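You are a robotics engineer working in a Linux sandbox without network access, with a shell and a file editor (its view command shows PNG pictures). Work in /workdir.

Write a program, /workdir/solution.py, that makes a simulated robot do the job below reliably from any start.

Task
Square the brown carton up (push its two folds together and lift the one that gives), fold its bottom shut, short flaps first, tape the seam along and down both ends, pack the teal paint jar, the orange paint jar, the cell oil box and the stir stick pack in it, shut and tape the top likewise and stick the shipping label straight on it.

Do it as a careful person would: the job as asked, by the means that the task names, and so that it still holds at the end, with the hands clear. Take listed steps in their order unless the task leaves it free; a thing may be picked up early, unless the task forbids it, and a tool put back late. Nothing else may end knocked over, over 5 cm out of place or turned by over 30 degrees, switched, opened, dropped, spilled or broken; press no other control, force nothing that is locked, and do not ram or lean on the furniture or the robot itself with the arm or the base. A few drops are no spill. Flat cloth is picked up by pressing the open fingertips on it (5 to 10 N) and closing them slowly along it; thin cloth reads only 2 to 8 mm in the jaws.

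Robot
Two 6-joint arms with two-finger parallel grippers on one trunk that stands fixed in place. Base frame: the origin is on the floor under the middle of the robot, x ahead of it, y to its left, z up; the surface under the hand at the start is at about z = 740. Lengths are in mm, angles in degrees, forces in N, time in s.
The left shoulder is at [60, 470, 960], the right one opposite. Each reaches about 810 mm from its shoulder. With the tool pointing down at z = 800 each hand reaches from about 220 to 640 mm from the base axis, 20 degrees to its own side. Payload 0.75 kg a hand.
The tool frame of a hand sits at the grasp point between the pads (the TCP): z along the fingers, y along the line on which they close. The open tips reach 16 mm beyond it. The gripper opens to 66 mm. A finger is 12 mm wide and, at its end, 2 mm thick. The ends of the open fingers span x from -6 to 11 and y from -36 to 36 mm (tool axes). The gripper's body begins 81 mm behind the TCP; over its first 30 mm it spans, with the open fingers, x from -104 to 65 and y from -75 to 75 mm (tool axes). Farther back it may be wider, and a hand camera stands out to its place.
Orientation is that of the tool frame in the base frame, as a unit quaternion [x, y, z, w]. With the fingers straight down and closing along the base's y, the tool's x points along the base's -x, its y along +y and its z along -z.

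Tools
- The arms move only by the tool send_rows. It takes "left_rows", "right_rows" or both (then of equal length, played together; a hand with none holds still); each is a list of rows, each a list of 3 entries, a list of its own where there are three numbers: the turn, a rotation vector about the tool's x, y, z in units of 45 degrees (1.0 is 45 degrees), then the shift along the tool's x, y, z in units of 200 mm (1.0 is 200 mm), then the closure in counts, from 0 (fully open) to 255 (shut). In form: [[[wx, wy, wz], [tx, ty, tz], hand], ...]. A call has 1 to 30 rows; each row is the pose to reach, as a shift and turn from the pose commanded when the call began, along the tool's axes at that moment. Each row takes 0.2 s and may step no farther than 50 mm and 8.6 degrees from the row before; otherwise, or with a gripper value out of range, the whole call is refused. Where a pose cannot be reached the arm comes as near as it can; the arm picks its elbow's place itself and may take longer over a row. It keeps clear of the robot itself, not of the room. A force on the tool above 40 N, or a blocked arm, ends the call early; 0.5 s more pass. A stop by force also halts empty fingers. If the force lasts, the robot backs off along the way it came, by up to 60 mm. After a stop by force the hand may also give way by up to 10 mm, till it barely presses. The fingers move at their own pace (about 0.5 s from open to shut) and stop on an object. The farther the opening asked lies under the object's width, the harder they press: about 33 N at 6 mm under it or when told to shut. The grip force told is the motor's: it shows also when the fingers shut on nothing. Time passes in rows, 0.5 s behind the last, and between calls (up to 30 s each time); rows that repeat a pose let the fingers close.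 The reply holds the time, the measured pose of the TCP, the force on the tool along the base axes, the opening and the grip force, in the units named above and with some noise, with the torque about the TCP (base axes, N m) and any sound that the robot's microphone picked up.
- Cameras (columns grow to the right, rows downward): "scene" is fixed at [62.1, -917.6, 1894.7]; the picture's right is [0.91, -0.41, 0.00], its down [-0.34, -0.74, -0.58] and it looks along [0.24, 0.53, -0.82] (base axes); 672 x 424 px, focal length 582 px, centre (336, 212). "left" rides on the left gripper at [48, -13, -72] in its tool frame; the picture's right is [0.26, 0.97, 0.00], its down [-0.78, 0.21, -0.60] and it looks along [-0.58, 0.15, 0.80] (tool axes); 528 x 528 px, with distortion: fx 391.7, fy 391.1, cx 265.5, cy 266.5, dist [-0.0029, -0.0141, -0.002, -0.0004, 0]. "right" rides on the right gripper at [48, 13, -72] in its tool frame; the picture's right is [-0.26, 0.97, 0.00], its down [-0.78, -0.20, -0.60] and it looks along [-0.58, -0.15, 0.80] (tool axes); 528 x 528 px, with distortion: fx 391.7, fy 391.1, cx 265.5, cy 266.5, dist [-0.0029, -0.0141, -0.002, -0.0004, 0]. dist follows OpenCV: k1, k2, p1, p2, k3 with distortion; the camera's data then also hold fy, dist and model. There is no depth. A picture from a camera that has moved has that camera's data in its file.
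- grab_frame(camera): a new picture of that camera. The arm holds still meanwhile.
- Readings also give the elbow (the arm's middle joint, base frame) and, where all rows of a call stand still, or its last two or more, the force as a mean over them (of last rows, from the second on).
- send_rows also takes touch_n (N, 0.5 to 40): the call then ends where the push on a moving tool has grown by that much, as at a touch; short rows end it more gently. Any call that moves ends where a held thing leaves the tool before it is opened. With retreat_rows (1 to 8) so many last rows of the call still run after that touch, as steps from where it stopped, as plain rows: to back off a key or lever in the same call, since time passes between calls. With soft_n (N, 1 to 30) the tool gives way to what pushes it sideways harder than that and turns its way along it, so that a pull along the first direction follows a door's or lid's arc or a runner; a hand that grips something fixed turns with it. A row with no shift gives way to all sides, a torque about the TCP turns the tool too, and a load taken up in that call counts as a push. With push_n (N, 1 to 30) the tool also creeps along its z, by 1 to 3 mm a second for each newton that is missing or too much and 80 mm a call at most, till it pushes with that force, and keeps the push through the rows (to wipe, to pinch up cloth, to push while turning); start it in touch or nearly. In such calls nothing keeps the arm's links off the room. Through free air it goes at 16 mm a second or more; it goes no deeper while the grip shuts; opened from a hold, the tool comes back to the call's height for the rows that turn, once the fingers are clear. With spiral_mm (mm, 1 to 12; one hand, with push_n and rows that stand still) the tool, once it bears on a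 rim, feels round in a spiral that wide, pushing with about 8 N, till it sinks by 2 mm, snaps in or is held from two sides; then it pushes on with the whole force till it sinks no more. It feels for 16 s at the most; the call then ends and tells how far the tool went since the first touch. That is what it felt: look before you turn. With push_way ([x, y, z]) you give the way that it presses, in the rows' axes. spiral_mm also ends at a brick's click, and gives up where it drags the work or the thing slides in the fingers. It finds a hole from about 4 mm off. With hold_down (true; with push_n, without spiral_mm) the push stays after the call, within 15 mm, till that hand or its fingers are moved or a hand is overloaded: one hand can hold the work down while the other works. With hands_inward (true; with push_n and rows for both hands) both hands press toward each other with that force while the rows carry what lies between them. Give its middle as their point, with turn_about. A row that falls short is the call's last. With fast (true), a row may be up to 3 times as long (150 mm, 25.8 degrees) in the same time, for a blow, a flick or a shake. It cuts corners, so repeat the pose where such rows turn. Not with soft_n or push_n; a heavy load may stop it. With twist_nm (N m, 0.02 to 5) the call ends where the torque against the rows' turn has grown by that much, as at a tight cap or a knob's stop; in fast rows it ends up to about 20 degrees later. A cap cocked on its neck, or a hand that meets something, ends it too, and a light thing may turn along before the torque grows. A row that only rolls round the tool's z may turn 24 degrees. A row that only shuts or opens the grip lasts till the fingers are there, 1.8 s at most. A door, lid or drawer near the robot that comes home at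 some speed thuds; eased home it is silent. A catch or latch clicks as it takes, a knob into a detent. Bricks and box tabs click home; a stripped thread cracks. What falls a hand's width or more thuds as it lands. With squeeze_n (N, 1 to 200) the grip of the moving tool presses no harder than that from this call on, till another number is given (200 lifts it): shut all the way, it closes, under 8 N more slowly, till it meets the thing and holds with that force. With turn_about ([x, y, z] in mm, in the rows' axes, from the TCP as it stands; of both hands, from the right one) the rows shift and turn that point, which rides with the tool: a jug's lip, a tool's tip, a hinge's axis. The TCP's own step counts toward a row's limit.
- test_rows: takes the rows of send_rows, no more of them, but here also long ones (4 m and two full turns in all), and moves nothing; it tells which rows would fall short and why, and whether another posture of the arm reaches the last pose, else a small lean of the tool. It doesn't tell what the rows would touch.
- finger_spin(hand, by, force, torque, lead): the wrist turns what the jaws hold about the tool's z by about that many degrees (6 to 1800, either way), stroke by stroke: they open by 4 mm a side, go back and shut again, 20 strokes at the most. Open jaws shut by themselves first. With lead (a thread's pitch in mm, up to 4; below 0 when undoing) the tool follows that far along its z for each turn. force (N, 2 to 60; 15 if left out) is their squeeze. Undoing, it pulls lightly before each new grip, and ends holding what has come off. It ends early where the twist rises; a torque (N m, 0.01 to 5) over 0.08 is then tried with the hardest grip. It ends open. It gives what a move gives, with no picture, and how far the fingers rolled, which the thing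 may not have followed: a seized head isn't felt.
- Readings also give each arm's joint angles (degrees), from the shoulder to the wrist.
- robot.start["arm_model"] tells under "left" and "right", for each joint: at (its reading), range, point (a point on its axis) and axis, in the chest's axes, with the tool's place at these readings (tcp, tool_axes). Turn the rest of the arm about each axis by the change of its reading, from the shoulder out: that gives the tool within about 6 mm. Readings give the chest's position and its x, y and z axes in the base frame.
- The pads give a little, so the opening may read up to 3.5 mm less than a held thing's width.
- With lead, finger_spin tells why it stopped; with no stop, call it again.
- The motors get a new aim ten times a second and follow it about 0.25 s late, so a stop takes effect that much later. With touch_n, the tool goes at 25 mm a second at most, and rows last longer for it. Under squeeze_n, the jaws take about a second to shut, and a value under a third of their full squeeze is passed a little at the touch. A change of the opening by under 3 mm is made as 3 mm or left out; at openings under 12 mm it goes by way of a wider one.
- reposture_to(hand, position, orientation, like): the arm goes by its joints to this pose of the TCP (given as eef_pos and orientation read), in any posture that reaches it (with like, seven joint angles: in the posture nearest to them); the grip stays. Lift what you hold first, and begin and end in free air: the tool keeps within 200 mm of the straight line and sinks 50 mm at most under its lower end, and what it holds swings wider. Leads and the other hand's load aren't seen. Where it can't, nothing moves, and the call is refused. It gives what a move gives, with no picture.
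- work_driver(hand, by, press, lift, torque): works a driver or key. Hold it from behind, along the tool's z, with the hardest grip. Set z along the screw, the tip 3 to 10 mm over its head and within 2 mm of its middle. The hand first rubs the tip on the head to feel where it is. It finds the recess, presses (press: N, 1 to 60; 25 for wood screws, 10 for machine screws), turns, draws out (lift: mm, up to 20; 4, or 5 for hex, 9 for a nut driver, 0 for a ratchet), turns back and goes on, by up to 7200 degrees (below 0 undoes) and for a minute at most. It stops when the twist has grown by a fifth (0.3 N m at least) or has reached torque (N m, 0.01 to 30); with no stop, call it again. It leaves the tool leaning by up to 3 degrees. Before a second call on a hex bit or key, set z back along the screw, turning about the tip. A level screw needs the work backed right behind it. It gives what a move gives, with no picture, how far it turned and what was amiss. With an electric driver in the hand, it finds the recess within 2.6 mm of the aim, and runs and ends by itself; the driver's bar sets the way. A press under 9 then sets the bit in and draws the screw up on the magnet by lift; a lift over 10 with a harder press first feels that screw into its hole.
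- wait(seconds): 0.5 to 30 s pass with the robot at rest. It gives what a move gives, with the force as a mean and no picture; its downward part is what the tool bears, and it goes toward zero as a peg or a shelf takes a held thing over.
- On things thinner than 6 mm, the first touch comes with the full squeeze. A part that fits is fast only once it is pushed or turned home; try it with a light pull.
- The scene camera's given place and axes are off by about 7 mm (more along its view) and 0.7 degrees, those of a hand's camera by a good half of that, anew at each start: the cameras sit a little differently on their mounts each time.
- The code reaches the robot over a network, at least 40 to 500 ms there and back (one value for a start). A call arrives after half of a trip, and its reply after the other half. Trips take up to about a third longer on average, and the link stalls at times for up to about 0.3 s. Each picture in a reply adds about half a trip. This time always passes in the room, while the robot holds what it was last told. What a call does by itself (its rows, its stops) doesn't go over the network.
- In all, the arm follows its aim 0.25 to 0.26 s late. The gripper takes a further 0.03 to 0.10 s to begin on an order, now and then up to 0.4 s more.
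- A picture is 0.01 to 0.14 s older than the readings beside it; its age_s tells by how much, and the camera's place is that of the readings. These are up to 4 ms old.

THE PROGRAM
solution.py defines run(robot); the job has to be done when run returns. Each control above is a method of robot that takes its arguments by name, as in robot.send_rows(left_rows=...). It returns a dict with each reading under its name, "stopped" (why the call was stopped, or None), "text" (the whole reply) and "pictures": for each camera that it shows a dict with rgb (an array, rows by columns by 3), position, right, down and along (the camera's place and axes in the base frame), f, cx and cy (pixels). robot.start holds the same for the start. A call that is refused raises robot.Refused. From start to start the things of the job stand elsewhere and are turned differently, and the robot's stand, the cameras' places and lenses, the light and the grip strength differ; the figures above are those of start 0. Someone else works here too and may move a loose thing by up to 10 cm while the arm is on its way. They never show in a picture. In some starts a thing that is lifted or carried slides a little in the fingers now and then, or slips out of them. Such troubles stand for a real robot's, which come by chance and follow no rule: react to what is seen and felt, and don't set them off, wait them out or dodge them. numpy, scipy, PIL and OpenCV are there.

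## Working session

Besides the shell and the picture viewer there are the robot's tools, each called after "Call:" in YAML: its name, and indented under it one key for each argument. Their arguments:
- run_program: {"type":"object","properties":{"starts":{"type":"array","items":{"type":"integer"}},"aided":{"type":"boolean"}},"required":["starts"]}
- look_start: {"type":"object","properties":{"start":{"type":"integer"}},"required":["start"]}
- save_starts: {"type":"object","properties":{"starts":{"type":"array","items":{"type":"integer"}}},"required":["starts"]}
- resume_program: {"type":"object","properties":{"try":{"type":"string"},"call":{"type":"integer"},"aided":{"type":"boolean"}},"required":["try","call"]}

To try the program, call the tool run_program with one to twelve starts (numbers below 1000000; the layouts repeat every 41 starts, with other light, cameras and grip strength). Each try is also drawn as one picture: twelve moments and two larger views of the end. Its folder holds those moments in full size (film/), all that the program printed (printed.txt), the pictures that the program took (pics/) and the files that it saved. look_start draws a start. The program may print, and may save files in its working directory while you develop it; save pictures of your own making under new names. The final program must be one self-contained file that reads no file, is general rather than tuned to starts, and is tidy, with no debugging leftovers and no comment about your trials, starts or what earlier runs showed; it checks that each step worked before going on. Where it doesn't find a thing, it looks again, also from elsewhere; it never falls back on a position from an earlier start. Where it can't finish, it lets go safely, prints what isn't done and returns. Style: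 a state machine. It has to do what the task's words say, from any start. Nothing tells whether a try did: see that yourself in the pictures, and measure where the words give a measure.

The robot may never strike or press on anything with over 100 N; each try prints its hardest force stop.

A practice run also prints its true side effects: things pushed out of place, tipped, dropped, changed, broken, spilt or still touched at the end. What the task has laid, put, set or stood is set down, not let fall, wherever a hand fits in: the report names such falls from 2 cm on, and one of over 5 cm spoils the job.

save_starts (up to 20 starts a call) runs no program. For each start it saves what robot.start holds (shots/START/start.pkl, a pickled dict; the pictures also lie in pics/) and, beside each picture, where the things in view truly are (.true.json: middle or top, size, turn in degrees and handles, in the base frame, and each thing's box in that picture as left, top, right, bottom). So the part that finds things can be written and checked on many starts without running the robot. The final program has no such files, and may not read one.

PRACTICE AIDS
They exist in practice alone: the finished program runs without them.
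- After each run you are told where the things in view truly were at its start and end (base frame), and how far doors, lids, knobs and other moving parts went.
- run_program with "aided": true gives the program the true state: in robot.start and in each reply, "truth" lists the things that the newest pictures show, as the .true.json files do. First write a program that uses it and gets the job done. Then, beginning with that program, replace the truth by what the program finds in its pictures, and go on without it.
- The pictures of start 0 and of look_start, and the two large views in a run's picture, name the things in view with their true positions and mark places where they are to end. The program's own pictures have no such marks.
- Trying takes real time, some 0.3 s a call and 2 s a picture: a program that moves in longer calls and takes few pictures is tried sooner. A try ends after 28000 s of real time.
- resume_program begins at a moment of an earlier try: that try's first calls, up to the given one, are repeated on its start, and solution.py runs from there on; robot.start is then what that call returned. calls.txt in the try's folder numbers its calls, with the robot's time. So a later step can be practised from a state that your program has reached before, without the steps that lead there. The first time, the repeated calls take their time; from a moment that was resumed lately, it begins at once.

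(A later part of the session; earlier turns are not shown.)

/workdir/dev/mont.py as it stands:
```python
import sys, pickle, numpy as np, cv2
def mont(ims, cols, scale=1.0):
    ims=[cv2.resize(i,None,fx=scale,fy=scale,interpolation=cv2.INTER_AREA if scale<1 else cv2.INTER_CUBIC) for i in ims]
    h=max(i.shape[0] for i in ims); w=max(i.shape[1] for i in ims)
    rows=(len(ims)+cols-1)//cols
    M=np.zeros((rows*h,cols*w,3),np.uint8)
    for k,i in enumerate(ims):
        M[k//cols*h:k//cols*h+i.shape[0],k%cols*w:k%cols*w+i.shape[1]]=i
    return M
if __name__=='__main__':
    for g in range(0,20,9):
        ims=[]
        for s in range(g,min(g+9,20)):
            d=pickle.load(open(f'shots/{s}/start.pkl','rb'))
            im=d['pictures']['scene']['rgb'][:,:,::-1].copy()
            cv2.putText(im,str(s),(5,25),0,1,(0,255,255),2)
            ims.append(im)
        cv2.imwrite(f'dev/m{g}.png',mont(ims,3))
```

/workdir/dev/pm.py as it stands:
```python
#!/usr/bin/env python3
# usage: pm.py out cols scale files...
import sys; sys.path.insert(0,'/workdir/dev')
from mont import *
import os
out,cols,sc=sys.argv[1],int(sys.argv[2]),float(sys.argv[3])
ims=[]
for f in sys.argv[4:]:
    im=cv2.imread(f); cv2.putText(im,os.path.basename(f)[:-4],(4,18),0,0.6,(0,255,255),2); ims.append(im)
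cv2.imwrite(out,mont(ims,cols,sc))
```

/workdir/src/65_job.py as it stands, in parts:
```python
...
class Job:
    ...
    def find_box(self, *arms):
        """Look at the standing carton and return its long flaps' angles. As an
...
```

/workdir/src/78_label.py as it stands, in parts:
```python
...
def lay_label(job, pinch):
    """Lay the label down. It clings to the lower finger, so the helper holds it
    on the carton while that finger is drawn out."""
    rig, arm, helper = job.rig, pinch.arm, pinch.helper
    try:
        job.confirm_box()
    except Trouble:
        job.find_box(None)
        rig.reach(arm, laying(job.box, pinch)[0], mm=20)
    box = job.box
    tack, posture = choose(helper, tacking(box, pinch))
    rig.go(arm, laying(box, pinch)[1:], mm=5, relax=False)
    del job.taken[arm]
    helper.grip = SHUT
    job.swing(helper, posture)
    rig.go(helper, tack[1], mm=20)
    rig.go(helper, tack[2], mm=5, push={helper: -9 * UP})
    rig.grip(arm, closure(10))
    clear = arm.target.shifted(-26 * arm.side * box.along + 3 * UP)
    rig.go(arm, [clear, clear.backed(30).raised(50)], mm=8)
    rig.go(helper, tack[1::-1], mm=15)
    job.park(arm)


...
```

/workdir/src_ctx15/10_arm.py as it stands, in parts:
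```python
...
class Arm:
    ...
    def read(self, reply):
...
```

```bash
cd /workdir; cat src/00_head.py src/65_job.py
```

```text
"""Erect, fill, tape and label a carton with two soft arms.

Lengths are in mm, angles in degrees, forces in N, all in the base frame.
"""
from collections import Counter, namedtuple
from contextlib import suppress
from copy import copy
from functools import lru_cache, partial
from itertools import product

import cv2
import numpy as np
from scipy import sparse
from scipy.spatial.transform import Rotation

TABLE = 740.0


class Trouble(Exception):
    """A step did not work out."""


def require(ok, otherwise):
    if not ok:
        raise Trouble(otherwise)


# ---------------------------------------------------------------- geometry

def vec(*values):
    return np.array(values, float)


UP = vec(0, 0, 1)
MIDDLE = vec(400, -200, TABLE)      # of the work on the table
norm = np.linalg.norm


def unit(v):
    return np.asarray(v, float) / norm(v)


def sin(angle):
    return np.sin(np.radians(angle))


def cos(angle):
    return np.cos(np.radians(angle))


def wrap(angle, period=360):
    return (angle + period / 2) % period - period / 2


def heading(angle):
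    return vec(cos(angle), sin(angle), 0)


def azimuth(v):
    return np.degrees(np.arctan2(v[1], v[0]))


def rot_x(a):
    return np.array([[1, 0, 0], [0, cos(a), -sin(a)], [0, sin(a), cos(a)]])


def rot_y(a):
    return np.array([[cos(a), 0, sin(a)], [0, 1, 0], [-sin(a), 0, cos(a)]])


def rot_z(a):
    return np.array([[cos(a), -sin(a), 0], [sin(a), cos(a), 0], [0, 0, 1]])


def turn(rotation_vector):
    return Rotation.from_rotvec(rotation_vector, degrees=True).as_matrix()


def rotvec(matrix):
    return Rotation.from_matrix(matrix).as_rotvec(degrees=True)


def aim(az, dip, roll=0):
    """Tool axes for fingers that point toward az and dip below the level.

    At roll 0 the jaws close level and the camera hangs below the fingers.
    """
    return rot_z(az) @ rot_y(dip - 90) @ np.diag([-1., 1, -1]) @ rot_z(roll)


class Pose(namedtuple("Pose", "p R")):
    """A place p and axes R."""

    def at(self, local):
        return self.p + np.asarray(local, float) @ self.R.T

    def local(self, point):
        return (point - self.p) @ self.R

    def shifted(self, shift):
        return Pose(self.p + shift, self.R)

    def raised(self, height):
        return self.shifted(UP * height)

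    def backed(self, distance):
        return self.shifted(-distance * self.R[:, 2])

    def turned(self, rotation, pivot):
        return Pose(pivot + rotation @ (self.p - pivot), rotation @ self.R)

    def then(self, other):
        return Pose(self.at(other.p), self.R @ other.R)

    def inverse(self):
        return Pose(-self.p @ self.R, self.R.T)

    def apart(self, other):
        return norm(other.p - self.p), norm(rotvec(self.R.T @ other.R))

    def toward(self, other, share):
        return Pose(self.p + share * (other.p - self.p),
                    self.R @ turn(share * rotvec(self.R.T @ other.R)))


class Block(namedtuple("Block", "pose half")):
    """A cuboid, by its middle and its half sizes."""

    def clearance(self, points):
        return (np.abs(self.pose.local(points)) - self.half).max(-1).min()


def displacement(errors, pivot=MIDDLE):
    """A shift by the first three errors after a turn by the next three."""
    return Pose(np.zeros(3), np.eye(3)).turned(
        turn(errors[3:6]), pivot).shifted(errors[:3])


def tips_at(point, axes):
    """The tool pose that has the middle of the fingertips at a point."""
    return Pose(point - 16 * axes[:, 2], axes)



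# ---------------------------------------------------------------- the job

OVERVIEW = {"left": (48, 70), "right": (-18, 18, 48)}
SURE = .42          # the quality from which on a fit counts
Taken = namedtuple("Taken", "above grasp gap")


def check_grip(arm, name, width):
    require(width / 3 < arm.gap < width + 8, f"the {name} is not held")


class Job:
    """What is known of the work, and the moves that all steps share."""

    def __init__(self, robot):
        self.rig = Rig(robot)
        self.left, self.right = self.rig.arms
        self.seen = {}              # each thing's last values, by its name
        self.heaps = []
        self.spot = None            # where the carton is shut and taped
        self.turn_y = None          # where it is turned over, clear of the gun
        self.box = None
        self.flaps = ALL_UP
        self.taken = {}             # where each hand took what it holds
        self.doubted = np.zeros(2)  # where a thing was last missed
        self.board_home = None

    def swing(self, arm, posture):
        for stop in route(arm, posture, self.heaps):
            self.rig.swing(**{arm.name: stop})

    def enter(self, arm, *options, enough=15):
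        """Swing to the start of the best of some lists of poses; return it."""
        poses, posture = choose(arm, options, enough)
        self.swing(arm, posture)
        return poses

    def park(self, *arms):
        for arm in arms:
            if np.abs(arm.goal - PARK).max() > 1:
                self.swing(arm, PARK)

    def grasp(self, arm, above, **options):
        """Shut the hand, which has come down from the posture above."""
        self.rig.grip(arm, SHUT, **options)
        self.taken[arm] = Taken(above, arm.target, arm.gap)

    def put_back(self, arm):
        """Return what a hand holds to where it was taken."""
        above, grasp, _ = self.taken[arm]
        self.swing(arm, above)
        self.rig.go(arm, grasp.raised(55), mm=15)
        arm.carry()
        self.rig.go(arm, grasp, mm=8)
        del self.taken[arm]
        self.rig.grip(arm, OPEN, squeeze_n=200)
        self.rig.go(arm, arm.forward(above), mm=20)

    def watch(self, arm, point, distance, *azimuths):
        """Take a picture with the point a little above the fingertips."""
        def facing(axes):
            camera = Pose(np.zeros(3), axes).then(arm.mount)
            sight = camera.R @ unit((0, -.22, 1))
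            return [Pose(point - distance * sight - camera.p, axes)]

        arm.grip = OPEN
        self.enter(arm, *[facing(aim(az, dip))
                          for az in azimuths or [azimuth(point - arm.shoulder)]
                          for dip in (80, 70, 60, 50, 90)])
        return self.rig.look(arm)

    def overview(self, *arms):
        """Pictures of the table from high up, and from the scene camera."""
        views = []
        for arm in arms:
            arm.grip = OPEN
            for waist in OVERVIEW[arm.name]:
                self.swing(arm, vec(waist, -17, 90, 0, 106, 0))
                views.append(self.rig.look(arm))
            self.park(arm)
        return views + [self.rig.look()]

    def locate(self, shape, guess, *arms, distance=430, others=()):
        """Find a thing near a guess or near others, and failing that anywhere."""
        middle = np.vstack(placed(shape, guess)).mean(0)
        arms = list(filter(None, arms))
        views = [self.watch(arm, middle, distance) for arm in arms]
        views.append(self.rig.look())
        found = best_of(fit(shape, start, views) for start in (guess, *others))
        if found.quality < .6:
            found = best_of([found, search(shape, views, *guess[3:], near=guess)])
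        if found.quality < SURE:
            found = search(shape, self.overview(*arms), *guess[3:])
        require(found.quality >= SURE, f"the {shape.name} is not to be seen")
        values = self.seen[shape.name] = found.values
        values[2] = guess[2] + wrap(values[2] - guess[2], shape.period)
        return values

    def find_again(self, shape, *arms, **options):
        return self.locate(shape, self.seen[shape.name], *arms, **options)

    def confirm(self, shape, *arms, within=12):
        """Make sure, without moving, that a thing is still where it was. A
        doubt that a proper look has already cleared does not count again."""
        values = self.seen[shape.name]
        found = fit(shape, values, [self.rig.look(arm) for arm in arms], 20, 99)
        if found.quality > .3 and norm((found.values - values)[:2]) < within:
            return found.values
        if norm(values[:2] - self.doubted) < 5:
            return values
        self.doubted = values[:2].copy()
        raise Trouble(f"the {shape.name} seems to have moved")

    def stands(self, box):
        self.box = box
        self.heaps = [(box.at(0, 0, FLAP * cos(min(self.flaps))), 135)]
        return box

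    def find_box(self, *arms):
        """Look at the standing carton and return its long flaps' angles. As an
        open tube it may be askew; it is then taken as it will stand when
        squared up from its far wall."""
        box = self.box
        place = *box.centre[:2], box.seam, 0
        x, y, seam, skew, *flaps = self.locate(
            standing_tube(box.top, *self.flaps[2:]), place + self.flaps[:2],
            *arms or self.rig.arms,
            others=[place + ALL_DOWN[:2]] if self.flaps == SPRUNG else [])
        centre = vec(x, y, 0)
        if self.flaps == ALL_UP and box.top == ON_FLAPS:
            centre -= rot_z(seam) @ vec(sin(skew), cos(skew) - 1, 0) * SHORT / 2
        self.stands(Box(*centre[:2], seam, box.top))
        return flaps

    def confirm_box(self, *arms):
        self.confirm(standing_tube(self.box.top, *self.flaps[2:]), *arms, None)


def survey(job):
    """Find all things, and choose where to work."""
    views = job.overview(job.left, job.right)

    def find(shape, *values, near=None):
        found = search(shape, views, *values, near=near)
        for arm, y in ((job.right, -600), (job.right, -250), (job.left, 50)):
            if found.quality < SURE:
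                views.append(job.watch(arm, vec(470, y, TABLE), 430))
                job.park(arm)
                found = search(shape, views, *values, near=near)
        require(found.quality >= SURE, f"the {shape.name} is not to be seen")
        job.seen[shape.name] = found.values
        return found.values

    goods = [find(good_shape(good, BOARD_TOP)) for good in GOODS]
    job.board_home = find(BOARD, 0, near=(*np.median(goods, axis=0)[:2], goods[3][2]))
    label, flat, gun = find(LABEL), find(FLAT), find(GUN)
    label[2] = wrap(label[2], 180)
    feeder = frame(label).shifted(15 * heading(label[2]))
    roll = frame(gun).shifted(rot_z(gun[2]) @ ROLL)
    for arm in job.rig.arms:
        arm.obstacles = [PLATFORM, Block(feeder, vec(72, 59, LABEL_HEIGHT)),
                         Block(roll, vec(50, 50, 63))]
    if slits(views, flat, 30) > slits(views, flat, -30):
        flat[2] -= 180
    job.spot = vec(np.clip(table_edge(views) + 122, 350, 415),
                   np.clip(label[1], -140, -120), TABLE)
    job.turn_y = np.clip(roll.p[1] + 335, STAND_Y, -130)
```

```bash
cd /workdir; sed -n 721,840p runs/136_start130/log.txt | cut -c1-200; python3 dev/pm.py dev/a.png 3 1 runs/136_start130/L821_scene.png runs/136_start130/L830_scene.png runs/136_start130/L833_scene.png runs/136_start130/L846_scene.png runs/136_start130/L863_scene.png runs/136_start130/L909_scene.png
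```

```text
== stick label @795
#797 l [242 37 1115] e[-1 0 4] F[2 -5 0] g66 W89 T:96,96,90,90
#799 r [216 -219 1110] e[0 -1 0] F[4 5 6] g66 W89 T:96,96,90,90
  loc #801 carton q84 [350 -104 143 -1 87 88]  W89 T:96,96,90,90
#802 l [375 471 1116] e[-1 -2 1] F[6 0 5] g66 W89 T:96,96,90,90
#803 r [348 -106 948] e[-3 -2 2] F[-6 -7 -1] g0 W89 T:96,96,90,90
#804 r [349 -105 861] e[-2 -1 2] F[2 2 4] g0 W89 T:96,96,90,90
#805 r [347 -107 845] e[-3 -3 -2] F[2 3 18] g0 W89 T:96,95,90,90
#806 r [347 -107 845] e[-3 -3 -2] F[1 6 17] g0 W89 T:96,95,90,90
#807 r [360 -171 845] e[3 -11 -2] F[4 9 7] g0 W89 T:96,95,90,90
#808 r [360 -171 845] e[3 -11 -2] F[4 -1 7] g0 W89 T:96,95,90,90
#809 r [357 -162 947] e[0 -2 0] F[1 1 -5] g0 W89 T:96,95,90,90
#810 l [236 25 1077] e[2 1 0] F[-4 10 -5] g66 W89 T:96,95,90,90
#812 r [213 -263 1110] e[1 -1 0] F[4 5 5] g66 W89 T:96,95,90,90
  loc #814 carton q85 [363 -168 142 -1 89 89]  W89 T:96,95,90,90
#815 r [370 -471 1115] e[-1 1 1] F[5 1 5] g66 W89 T:96,95,90,90
#816 l [478 166 988] e[-2 0 2] F[-10 8 -3] g66 W89 T:96,95,90,90
  loc #818 label q91 [575 125 0] d[0 1 1] 
#819 l [500 123 875] e[1 1 2] F[2 0 3] g24 W89 T:96,95,90,90
  con #821 label q79 [576 124 0] d[0 0 1] 
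#822 l [503 122 816] e[-1 0 3] F[-6 4 5] g24 W89 T:96,95,90,90
#823 l [504 122 813] e[0 0 0] F[-4 4 5] g24 W89 T:96,95,90,90
#824 l [534 120 812] e[0 -2 -1] F[-5 4 3] g24 W89 T:96,95,90,90
#825 l [538 119 821] e[3 -4 8] F[-10 8 12] g0 W89 T:96,95,90,90
#826 l [526 123 839] e[2 1 1] F[6 -4 -8] g0 W89 T:96,95,90,90
#827 l [505 122 928] e[1 0 0] F[5 -6 -3] g0 W89 T:96,95,90,90
#828 l [362 -128 931] e[2 1 2] F[-5 9 3] g0 W89 T:96,95,90,90
#829 l [361 -130 929] e[0 -1 0] F[-4 7 3] g0 W89 T:96,95,90,90
  con #831 carton q26
  loc #833 carton q23,0,0,0,0,0,0,0,0,0,0
! TROUBLE 833 stick label: the carton is not to be seen ['78:117', '78:83', '65:126', '65:95']
#834 r [370 -471 1115] e[-1 1 0] F[5 0 4] g66 W89 T:96,95,90,90
#835 l [340 -93 944] e[2 0 0] F[4 -12 -4] g0 W89 T:96,95,90,90
#836 l [499 121 875] e[0 -1 2] F[1 -1 3] g0 W89 T:96,95,90,90
#837 l [533 122 870] e[-1 0 2] F[-4 5 3] g0 W89 T:96,95,90,90
#838 l [536 123 823] e[2 1 9] F[-21 16 16] g0 W89 T:96,95,90,90
#839 l [536 124 815] e[2 2 2] F[-4 3 4] g66 W89 T:96,95,90,90
#840 l [500 123 875] e[1 1 1] F[5 -6 -7] g66 W89 T:96,95,90,90
#841 l [377 471 1114] e[1 -1 -1] F[0 0 -6] g66 W89 T:-,95,90,90
== stick label @841
#842 l [224 49 1034] e[1 -2 -1] F[-2 7 -3] g66 W89 T:96,95,90,90
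#844 r [217 -267 1109] e[1 0 -1] F[0 -3 -4] g66 W89 T:96,95,90,90
  loc #846 carton q86 [363 -168 142 -2 89 89]  W89 T:96,95,90,90
#847 r [369 -471 1114] e[-1 1 -1] F[3 0 5] g66 W89 T:96,95,90,90
#848 l [456 181 967] e[-1 0 2] F[-7 6 -1] g66 W89 T:96,95,90,90
  loc #850 label q93 [560 130 -1] d[-1 1 0] 
#851 l [485 128 875] e[1 0 2] F[2 -1 3] g24 W89 T:96,95,90,90
  con #853 label q78 [560 129 -1] d[-2 0 0] 
#854 l [490 127 815] e[1 -1 2] F[-4 4 5] g24 W89 T:96,95,90,90
#855 l [490 128 814] e[1 0 1] F[2 -3 3] g24 W89 T:96,95,90,90
#856 l [518 127 814] e[-1 0 1] F[-6 4 4] g24 W89 T:96,95,90,90
#857 l [519 127 816] e[0 -1 2] F[-15 11 11] g3 W89 T:96,95,90,90
#858 l [510 128 839] e[1 0 1] F[4 -5 -8] g0 W89 T:96,95,90,90
#859 l [490 127 928] e[1 -1 -1] F[6 -6 -6] g0 W89 T:96,95,90,90
#860 l [363 -128 930] e[3 1 1] F[-4 9 2] g0 W89 T:96,95,90,90
#861 l [361 -130 929] e[0 0 0] F[-4 9 3] g0 W89 T:96,95,90,90
  con #863 carton q24 [363 -168 142 -2 89 89]  
#864 l [348 -120 853] e[-1 0 2] F[1 1 3] g0 W89 T:96,95,90,90
#865 r [418 -161 947] e[-2 -1 1] F[-7 -6 -1] g0 W89 T:96,95,90,90
#866 r [425 -155 863] e[-1 0 2] F[0 2 3] g0 W89 T:96,95,90,90
#867 r [424 -156 847] e[-2 -1 1] F[2 2 12] g0 W89 T:96,95,90,90
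#868 l [349 -120 855] e[0 -1 3] F[-2 4 6] g9 W89 T:96,95,90,90
#869 l [316 -79 915] e[2 1 0] F[4 -9 -6] g10 W89 T:96,95,90,90
#870 r [419 -159 947] e[-1 0 1] F[0 0 -5] g0 W89 T:96,95,90,90
#871 l [378 471 1115] e[2 -1 0] F[2 0 -2] g10 W89 T:96,95,90,90
#872 r [217 -266 1110] e[1 0 0] F[4 4 4] g66 W89 T:96,95,90,90
  loc #874 carton q87 [363 -167 142 -1 85 89]  W89 T:96,95,90,90
#875 r [295 -201 1015] e[-2 -1 -2] F[0 1 3] g66 W89 T:96,95,90,90
  loc #877 label  q94 [381 -145 140]  
== press label @875
#878 r [218 -268 1110] e[1 -3 0] F[1 0 -4] g66 W89 T:96,95,90,90
  loc #880 carton q87 [362 -167 142 -1 86 89]  W89 T:96,95,90,90
#881 r [294 -202 1016] e[-2 -2 0] F[0 1 5] g66 W89 T:96,95,90,90
  loc #883 label  q94 [381 -145 140]  
#884 r [418 -175 861] e[0 0 1] F[-7 -6 2] g40 W89 T:96,95,90,90
#885 r [418 -175 861] e[0 0 1] F[-8 -5 1] g40 W89 T:96,95,90,90
#886 r [416 -178 846] e[-2 -2 -1] F[-2 -1 10] g40 W89 T:96,95,90,90
#887 r [417 -176 863] e[-1 -1 2] F[2 2 -3] g40 W89 T:96,95,90,90
#888 r [406 -167 861] e[0 -1 0] F[10 7 -1] g40 W89 T:96,95,90,90
#889 r [404 -168 846] e[-2 -3 -1] F[-2 -2 8] g40 W89 T:96,95,90,90
#890 r [405 -167 861] e[-1 -1 0] F[0 1 -5] g40 W89 T:96,95,90,90
#891 r [393 -157 862] e[0 -2 1] F[7 6 -2] g40 W89 T:96,95,90,90
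#892 r [392 -157 846] e[-2 -2 -1] F[-1 -3 11] g39 W89 T:96,95,90,90
#893 r [394 -156 861] e[0 -1 0] F[0 -1 -6] g40 W89 T:96,95,90,90
#894 r [383 -146 862] e[1 -1 1] F[6 6 -3] g40 W89 T:96,95,90,90
#895 r [380 -147 846] e[-2 -2 -1] F[2 0 14] g39 W89 T:96,95,90,90
#896 r [381 -146 862] e[-1 -1 1] F[0 0 -5] g40 W89 T:96,95,90,90
#897 r [369 -135 861] e[0 0 1] F[9 7 -2] g40 W89 T:96,95,90,90
#898 r [367 -136 846] e[-2 -1 -1] F[-1 -1 10] g40 W89 T:95,95,90,90
#899 r [368 -135 861] e[-1 0 0] F[0 0 -6] g40 W89 T:95,95,90,90
#900 r [356 -126 860] e[0 -2 0] F[5 5 -2] g40 W89 T:95,95,90,90
#901 r [356 -127 846] e[-1 -3 0] F[0 -1 12] g40 W89 T:95,95,90,90
#902 r [356 -125 861] e[-1 -1 1] F[0 0 -5] g40 W89 T:95,95,90,90
#903 r [346 -115 862] e[2 -1 2] F[5 5 -2] g40 W89 T:95,95,90,90
#904 r [344 -118 846] e[-1 -4 -1] F[-2 -3 10] g40 W89 T:95,95,90,90
#905 r [343 -113 860] e[-1 1 0] F[0 -1 -6] g40 W89 T:95,95,90,90
#906 r [342 -114 911] e[-2 0 1] F[0 1 -4] g40 W89 T:95,95,90,90
#907 r [215 -266 1110] e[-1 -1 0] F[4 4 4] g66 W89 T:95,95,90,90
  loc #909 carton q87 [363 -167 142 0 86 89]  W89 T:95,95,90,90
#910 r [294 -201 1016] e[-2 -1 -1] F[0 1 4] g66 W89 T:95,95,90,90
  loc #912 label  q93 [381 -145 140]  
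== restore board @910
#913 l [231 295 1022] e[2 1 -1] F[5 -6 2] g66 W89 T:95,95,90,90
  loc #915 order  q78 [384 211 89 4] d[1 0 0] 
#916 l [231 295 1022] e[2 1 -1] F[5 -4 2] g66 W89 T:95,95,90,90
#917 r [294 -201 1016] e[-2 -1 -1] F[0 0 4] g66 W89 T:95,95,90,90
#918 r [368 -471 1112] e[-3 2 -3] F[4 0 1] g66 W89 T:-,95,90,90
#919 l [377 471 1114] e[1 -1 -1] F[-6 0 -5] g66 W89 T:-,95,90,90
END 920
```

View /workdir/dev/a.png

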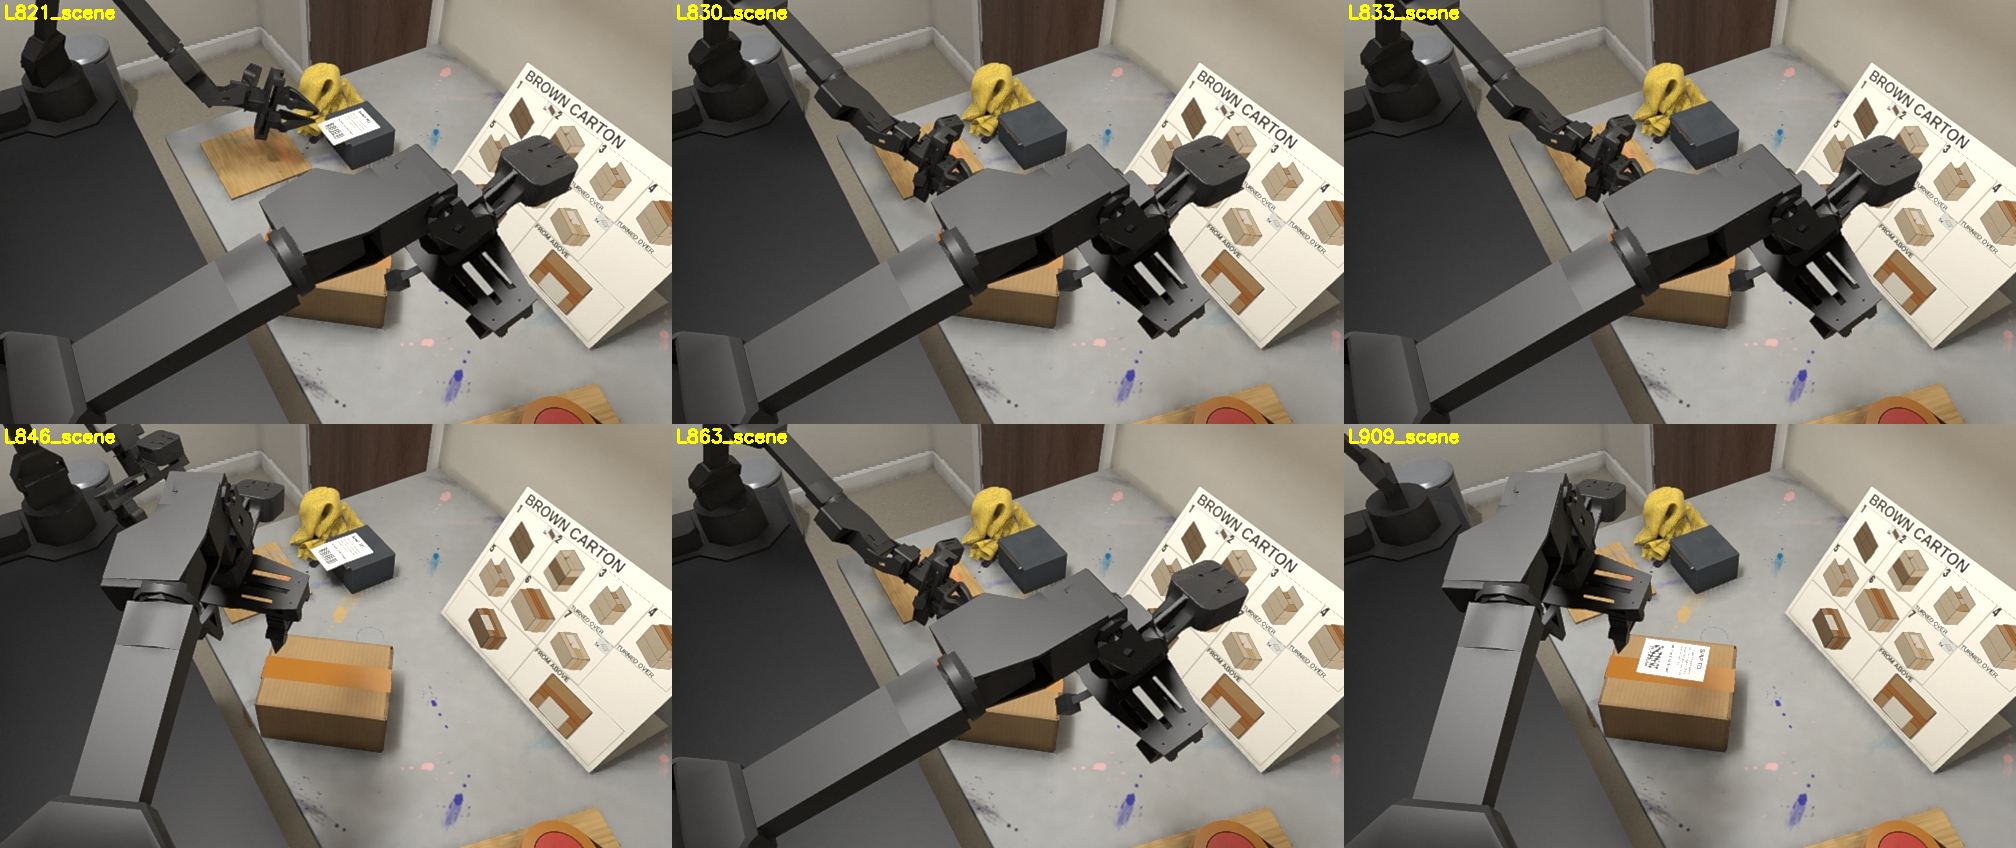

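```bash
cd /workdir; sed -i 's/        job.find_box(None)\n//' src/78_label.py; python3 - <<'P'
import re
p='/workdir/src/78_label.py'; s=open(p).read()
s=s.replace("        job.find_box(None)\n","        job.find_box(helper)\n"); open(p,'w').write(s)
P
grep -n "find_box(None)\|None)" src/*.py | head -20; cat src/68_room.py; sed -n '/== clear space/,/== square up/p' runs/136_start124/log.txt | cut -c1-160
```

```text
src/10_arm.py:84:    def jacobian(self, q, point=None):
src/20_rig.py:159:    def swing(self, left=None, right=None):
src/20_rig.py:173:    def look(self, arm=None):
src/40_vision.py:194:    return max(fits, key=lambda entry: entry[0], default=(0, Fit(0, None)))[1]
src/65_job.py:137:        self.confirm(standing_tube(self.box.top, *self.flaps[2:]), *arms, None)
src/65_job.py:144:    def find(shape, *values, near=None):
src/70_erect.py:104:    job.confirm(FLAT, left, right, None)
src/70_erect.py:157:    job.confirm(LYING, right, None)
src/90_main.py:51:    "restore board": State(restore_board, None)}

# ---------------------------------------------------------------- making room

def sliding(arm, track):
    """The options to run the fingertips along points, at slopes that grip."""
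    az = azimuth(np.mean(track, axis=0) - arm.shoulder)
    points = [track[0] + 100 * UP, *track, track[-1] + 100 * UP]
    return [[tips_at(point, aim(az, dip, roll)) for point in points]
            for dip, roll in ((88, 0), (79, 0), (49, 90), (49, -90))]


def track_of(local, old, new):
    """The way of a point on a thing that goes from old values to new ones."""
    return [frame(values).at(local) for values in np.linspace(old, new, 5)]


def slide(job, tracks, force=19):
    """Press fingertips on a loose thing and take it along, {arm: points}."""
    rig = job.rig
    ways = {}
    for arm, track in tracks.items():
        arm.grip = SHUT
        ways[arm] = job.enter(arm, *sliding(arm, track), enough=8)

    def all_go(part, drag=None, **options):
        push = {arm: force * (drag * heading(azimuth(track[-1] - track[0])) - UP)
                for arm, track in tracks.items() if drag is not None}
        rig.move(**{arm.name: part(way) for arm, way in ways.items()},
                 push=push, **options)

    all_go(lambda way: way[1].raised(12), mm=20)
    rig.settle(*ways, within=3)
    all_go(lambda way: way[1], 0, mm=6, relax=False)
    all_go(lambda way: way[1], .2, relax=False)
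    all_go(lambda way: way[2:-1], .42, mm=12, relax=False)
    all_go(lambda way: way[-2], 0, relax=False)
    all_go(lambda way: way[-1], mm=20)


def shift(job, local, old, new):
    """Slide a thing with the hand that reaches, or else a part of the way.
    Returns its new values."""
    track = track_of(local, old, new)
    margins = {arm: ease(arm, *sliding(arm, track)[:2]) for arm in job.rig.arms}
    idle, arm = sorted(margins, key=margins.get)
    if margins[arm] < 5 and norm((new - old)[:2]) > 30:
        return shift(job, local, old, old + .7 * (new - old))
    job.park(idle)
    slide(job, {arm: track})
    return new


def slide_box(job, place):
    """Slide the shut carton to a place; to turn it, with a hand on each long
    flap and no farther right than they both reach."""
    old, new = (vec(*box.centre[:2], box.seam) for box in (job.box, place))
    height = place.top - TABLE
    turning = abs(new[2] - old[2]) > 5
    if turning:
        new[1] = max(new[1], STAND_Y + 40)
    if turning and old[1] > STAND_Y:
        slide(job, {job.left: track_of((80, -22, height), old, new),
                    job.right: track_of((-80, 22, height), old, new)}, 13)
    else:
        new = shift(job, (0, 0, height), old, vec(*new[:2], old[2]))
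    job.stands(Box(*new, place.top))


def move_board(job, goal, local):
    """Slide the order board to a place, by a point on it."""
    for _ in range(5):
        board = job.seen[BOARD.name]
        if norm(goal - board[:2]) < 16:
            return
        guess = shift(job, (*local[:2], BOARD_TOP), board, vec(*goal, *board[2:]))
        job.park(job.right)
        job.locate(BOARD, guess, job.left)
    raise Trouble("the order board does not follow the fingers")


def clear_space(job):
    """Slide the order board out of the way of the work. It stays straight if
    it is taken at its centre of weight, which lies toward the jars."""
    board = job.seen[BOARD.name]
    jars = np.mean([frame(job.seen[good.name]).p for good in GOODS if good.round], 0)
    move_board(job, vec(board[0], max(board[1], job.turn_y + 380)),
               16 * unit(frame(board).local(jars)))
    for good in GOODS:
        job.seen[good.name][:2] += (job.seen[BOARD.name] - board)[:2]


def surroundings(job):
    """Points on the rims of what the flat carton has to keep clear of."""
    def rim(shape, middle, length, width):
        corners = cuboid(length, width, 0, 0)[[0, 2, 6, 4, 0]] + (*middle, 0)
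        return frame(job.seen[shape.name]).at(
            np.vstack(np.linspace(corners[:-1], corners[1:], 8)))

    return np.vstack([rim(LABEL, (15, 0), 144, 118), rim(BOARD, (0, 0), 200, 200),
                      rim(GUN, (93, 17), 350, 180),
                      np.linspace((200, -600, 0), (200, 100, 0), 30)])


def two_tracks(job, old, new):
    """The ways of both hands' fingertips that turn the flat carton, with the
    left hand as far from the goods as it reaches."""
    left, right = job.rig.arms
    points = [vec(s, w, FLAT_TOP) for s in range(-150, 151, 30)
              for w in range(-90, 91, 30)]
    for point in sorted(points, key=lambda p: np.max(track_of(p, old, new), 0)[1]):
        track = track_of(point, old, new)
        if ease(left, *sliding(left, track)) > 7:
            other = point - 170 * unit(point * (1, 1, 0) - (1, 0, 0))
            return {left: track, right: track_of(other, old, new)}
    return None


def bring_flat(job):
    """Slide the flat carton to where both hands can open it."""
    left, right = job.rig.arms
    home = vec(job.spot[0], STAND_Y - 5, -90)
    places = [home[:2] + (dx, dy) for dx in range(-15, 150, 15)
              for dy in range(-150, 60, 15)]
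    things = surroundings(job)

    def overlap(values):
        outside = np.abs(frame(values).local(things)[:, :2]) - FLAT_HALF
        return max(0, 8 - outside.max(1).min())

    def best_place(flat, yaw, caution):
        return min((vec(*place, yaw) for place in places),
                   key=lambda new: norm((new - home) * (1, 1, 4)) + caution * sum(
                       map(overlap, np.linspace(flat, new, 5)[1:])))

    def next_slide(flat):
        """Turn it if both hands reach. If there is no getting on with room to
        spare, it may brush past its neighbours."""
        askew = np.clip(flat[2] - home[2], -45, 45)
        for caution in (3, 1.5, .8, .4):
            new = best_place(flat, flat[2] - askew, caution)
            tracks = abs(askew) > 5 and two_tracks(job, flat, new)
            if tracks:
                return new, tracks
            new = best_place(flat, flat[2], caution)
            if norm(new - flat) > 12:
                break
        job.park(left)
        return new, {right: track_of((0, 0, FLAT_TOP), flat, new)}

    for _ in range(8):
        flat = job.find_again(FLAT, left, right, distance=480)
        flat[2] = home[2] + wrap(flat[2] - home[2])
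        off = flat - home
        if (abs(off[2]) < 18 and off[0] < 70 and overlap(flat) < 6
                and ease(left, *blocking_ways(left, flat)) > 10
                and ease(right, *pushing_ways(flat)) > 6):
            return
        new, tracks = next_slide(flat)
        slide(job, tracks)
        job.seen[FLAT.name] = new
    raise Trouble("the flat carton cannot be brought within reach")


def restore_board(job):
    """Slide the order board back, after the carton if that is in its way."""
    home, box = job.board_home, job.box
    board = job.find_again(BOARD, job.left)
    if norm((board - home)[:2]) < 25:
        return
    overlap = box.centre[1] + 150 - placed(BOARD, home)[0][:, 1].min()
    if overlap > 10:
        carton = vec(*box.centre[:2], box.seam)
        shift(job, (0, 0, box.top - TABLE), carton, carton - (0, overlap, 0))
        job.stands(Box(carton[0], carton[1] - overlap, box.seam, box.top))
    move_board(job, home[:2], (0, 0))

== clear space @84
#86 l [376 103 851] e[2 -1 3] F[-6 7 1] g0 W2
#87 l [381 95 790] e[7 -9 30] F[-7 8 33] g0 W2
    STOPPED 88 stopped in row 2 (left hand): the force on the tool passed its limit at 53 N (the readings are from 
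#90 l [382 94 791] e[0 0 0] F[4 -4 -1] g0 W2
! TROUBLE 90 clear space: stopped in row 2 (left hand): the force on the tool passed its limit at 53 N (the readings are from after the stop); the commanded pos
#91 l [382 93 791] e[0 0 0] F[3 -5 -1] g12 W2
#92 r [372 -467 1114] e[0 0 0] F[1 -1 0] g66 W2
#93 l [381 94 841] e[-1 1 0] F[1 -2 -5] g12 W2
#94 l [373 469 1113] e[-1 -1 -2] F[5 1 3] g12 W2
== clear space @94
#95 l [376 105 847] e[1 1 -1] F[-5 6 2] g0 W2
#96 l [373 101 762] e[-2 -3 2] F[1 -1 4] g0 W2
#97 l [375 105 760] e[0 1 0] F[0 -1 4] g0 W2
#98 l [372 109 748] e[-2 5 0] F[-4 4 22] g0 W2
#99 l [372 109 748] e[-2 5 0] F[-2 -1 22] g0 W2
#100 l [376 182 748] e[2 7 0] F[2 -7 7] g0 W2
#101 l [376 183 748] e[2 7 0] F[3 -1 9] g0 W2
#102 l [375 177 848] e[0 1 0] F[1 0 -5] g0 W2
#103 l [230 260 1020] e[-1 1 -3] F[4 -5 2] g66 W2
  loc #105 order  q76 [380 141 4 6] d[3 1 -1] 
#106 l [376 160 849] e[-2 2 1] F[-6 6 2] g0 W2
#107 l [377 159 761] e[-1 2 1] F[0 0 4] g0 W2
#108 l [375 161 748] e[-3 4 0] F[-4 4 20] g0 W2
#109 l [375 161 748] e[-3 4 0] F[-2 -1 20] g0 W2
#110 l [372 182 748] e[-2 6 0] F[3 -7 6] g0 W2
#111 l [372 182 748] e[-2 6 0] F[3 -1 9] g0 W2
#112 l [375 175 849] e[1 -1 1] F[1 0 -6] g0 W2
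#113 l [231 259 1021] e[0 1 -1] F[5 -5 2] g66 W2
  loc #115 order  q77 [379 146 3 6] d[3 1 -1] 
== bring carton @113
#116 l [228 -11 978] e[3 1 1] F[-2 8 0] g66 W2
#118 r [185 -346 1064] e[0 -1 -1] F[4 2 3] g66 W2
  loc #120 flat c q95 [376 -272 -89] d[-2 -1 -1] 
== square up @118
```

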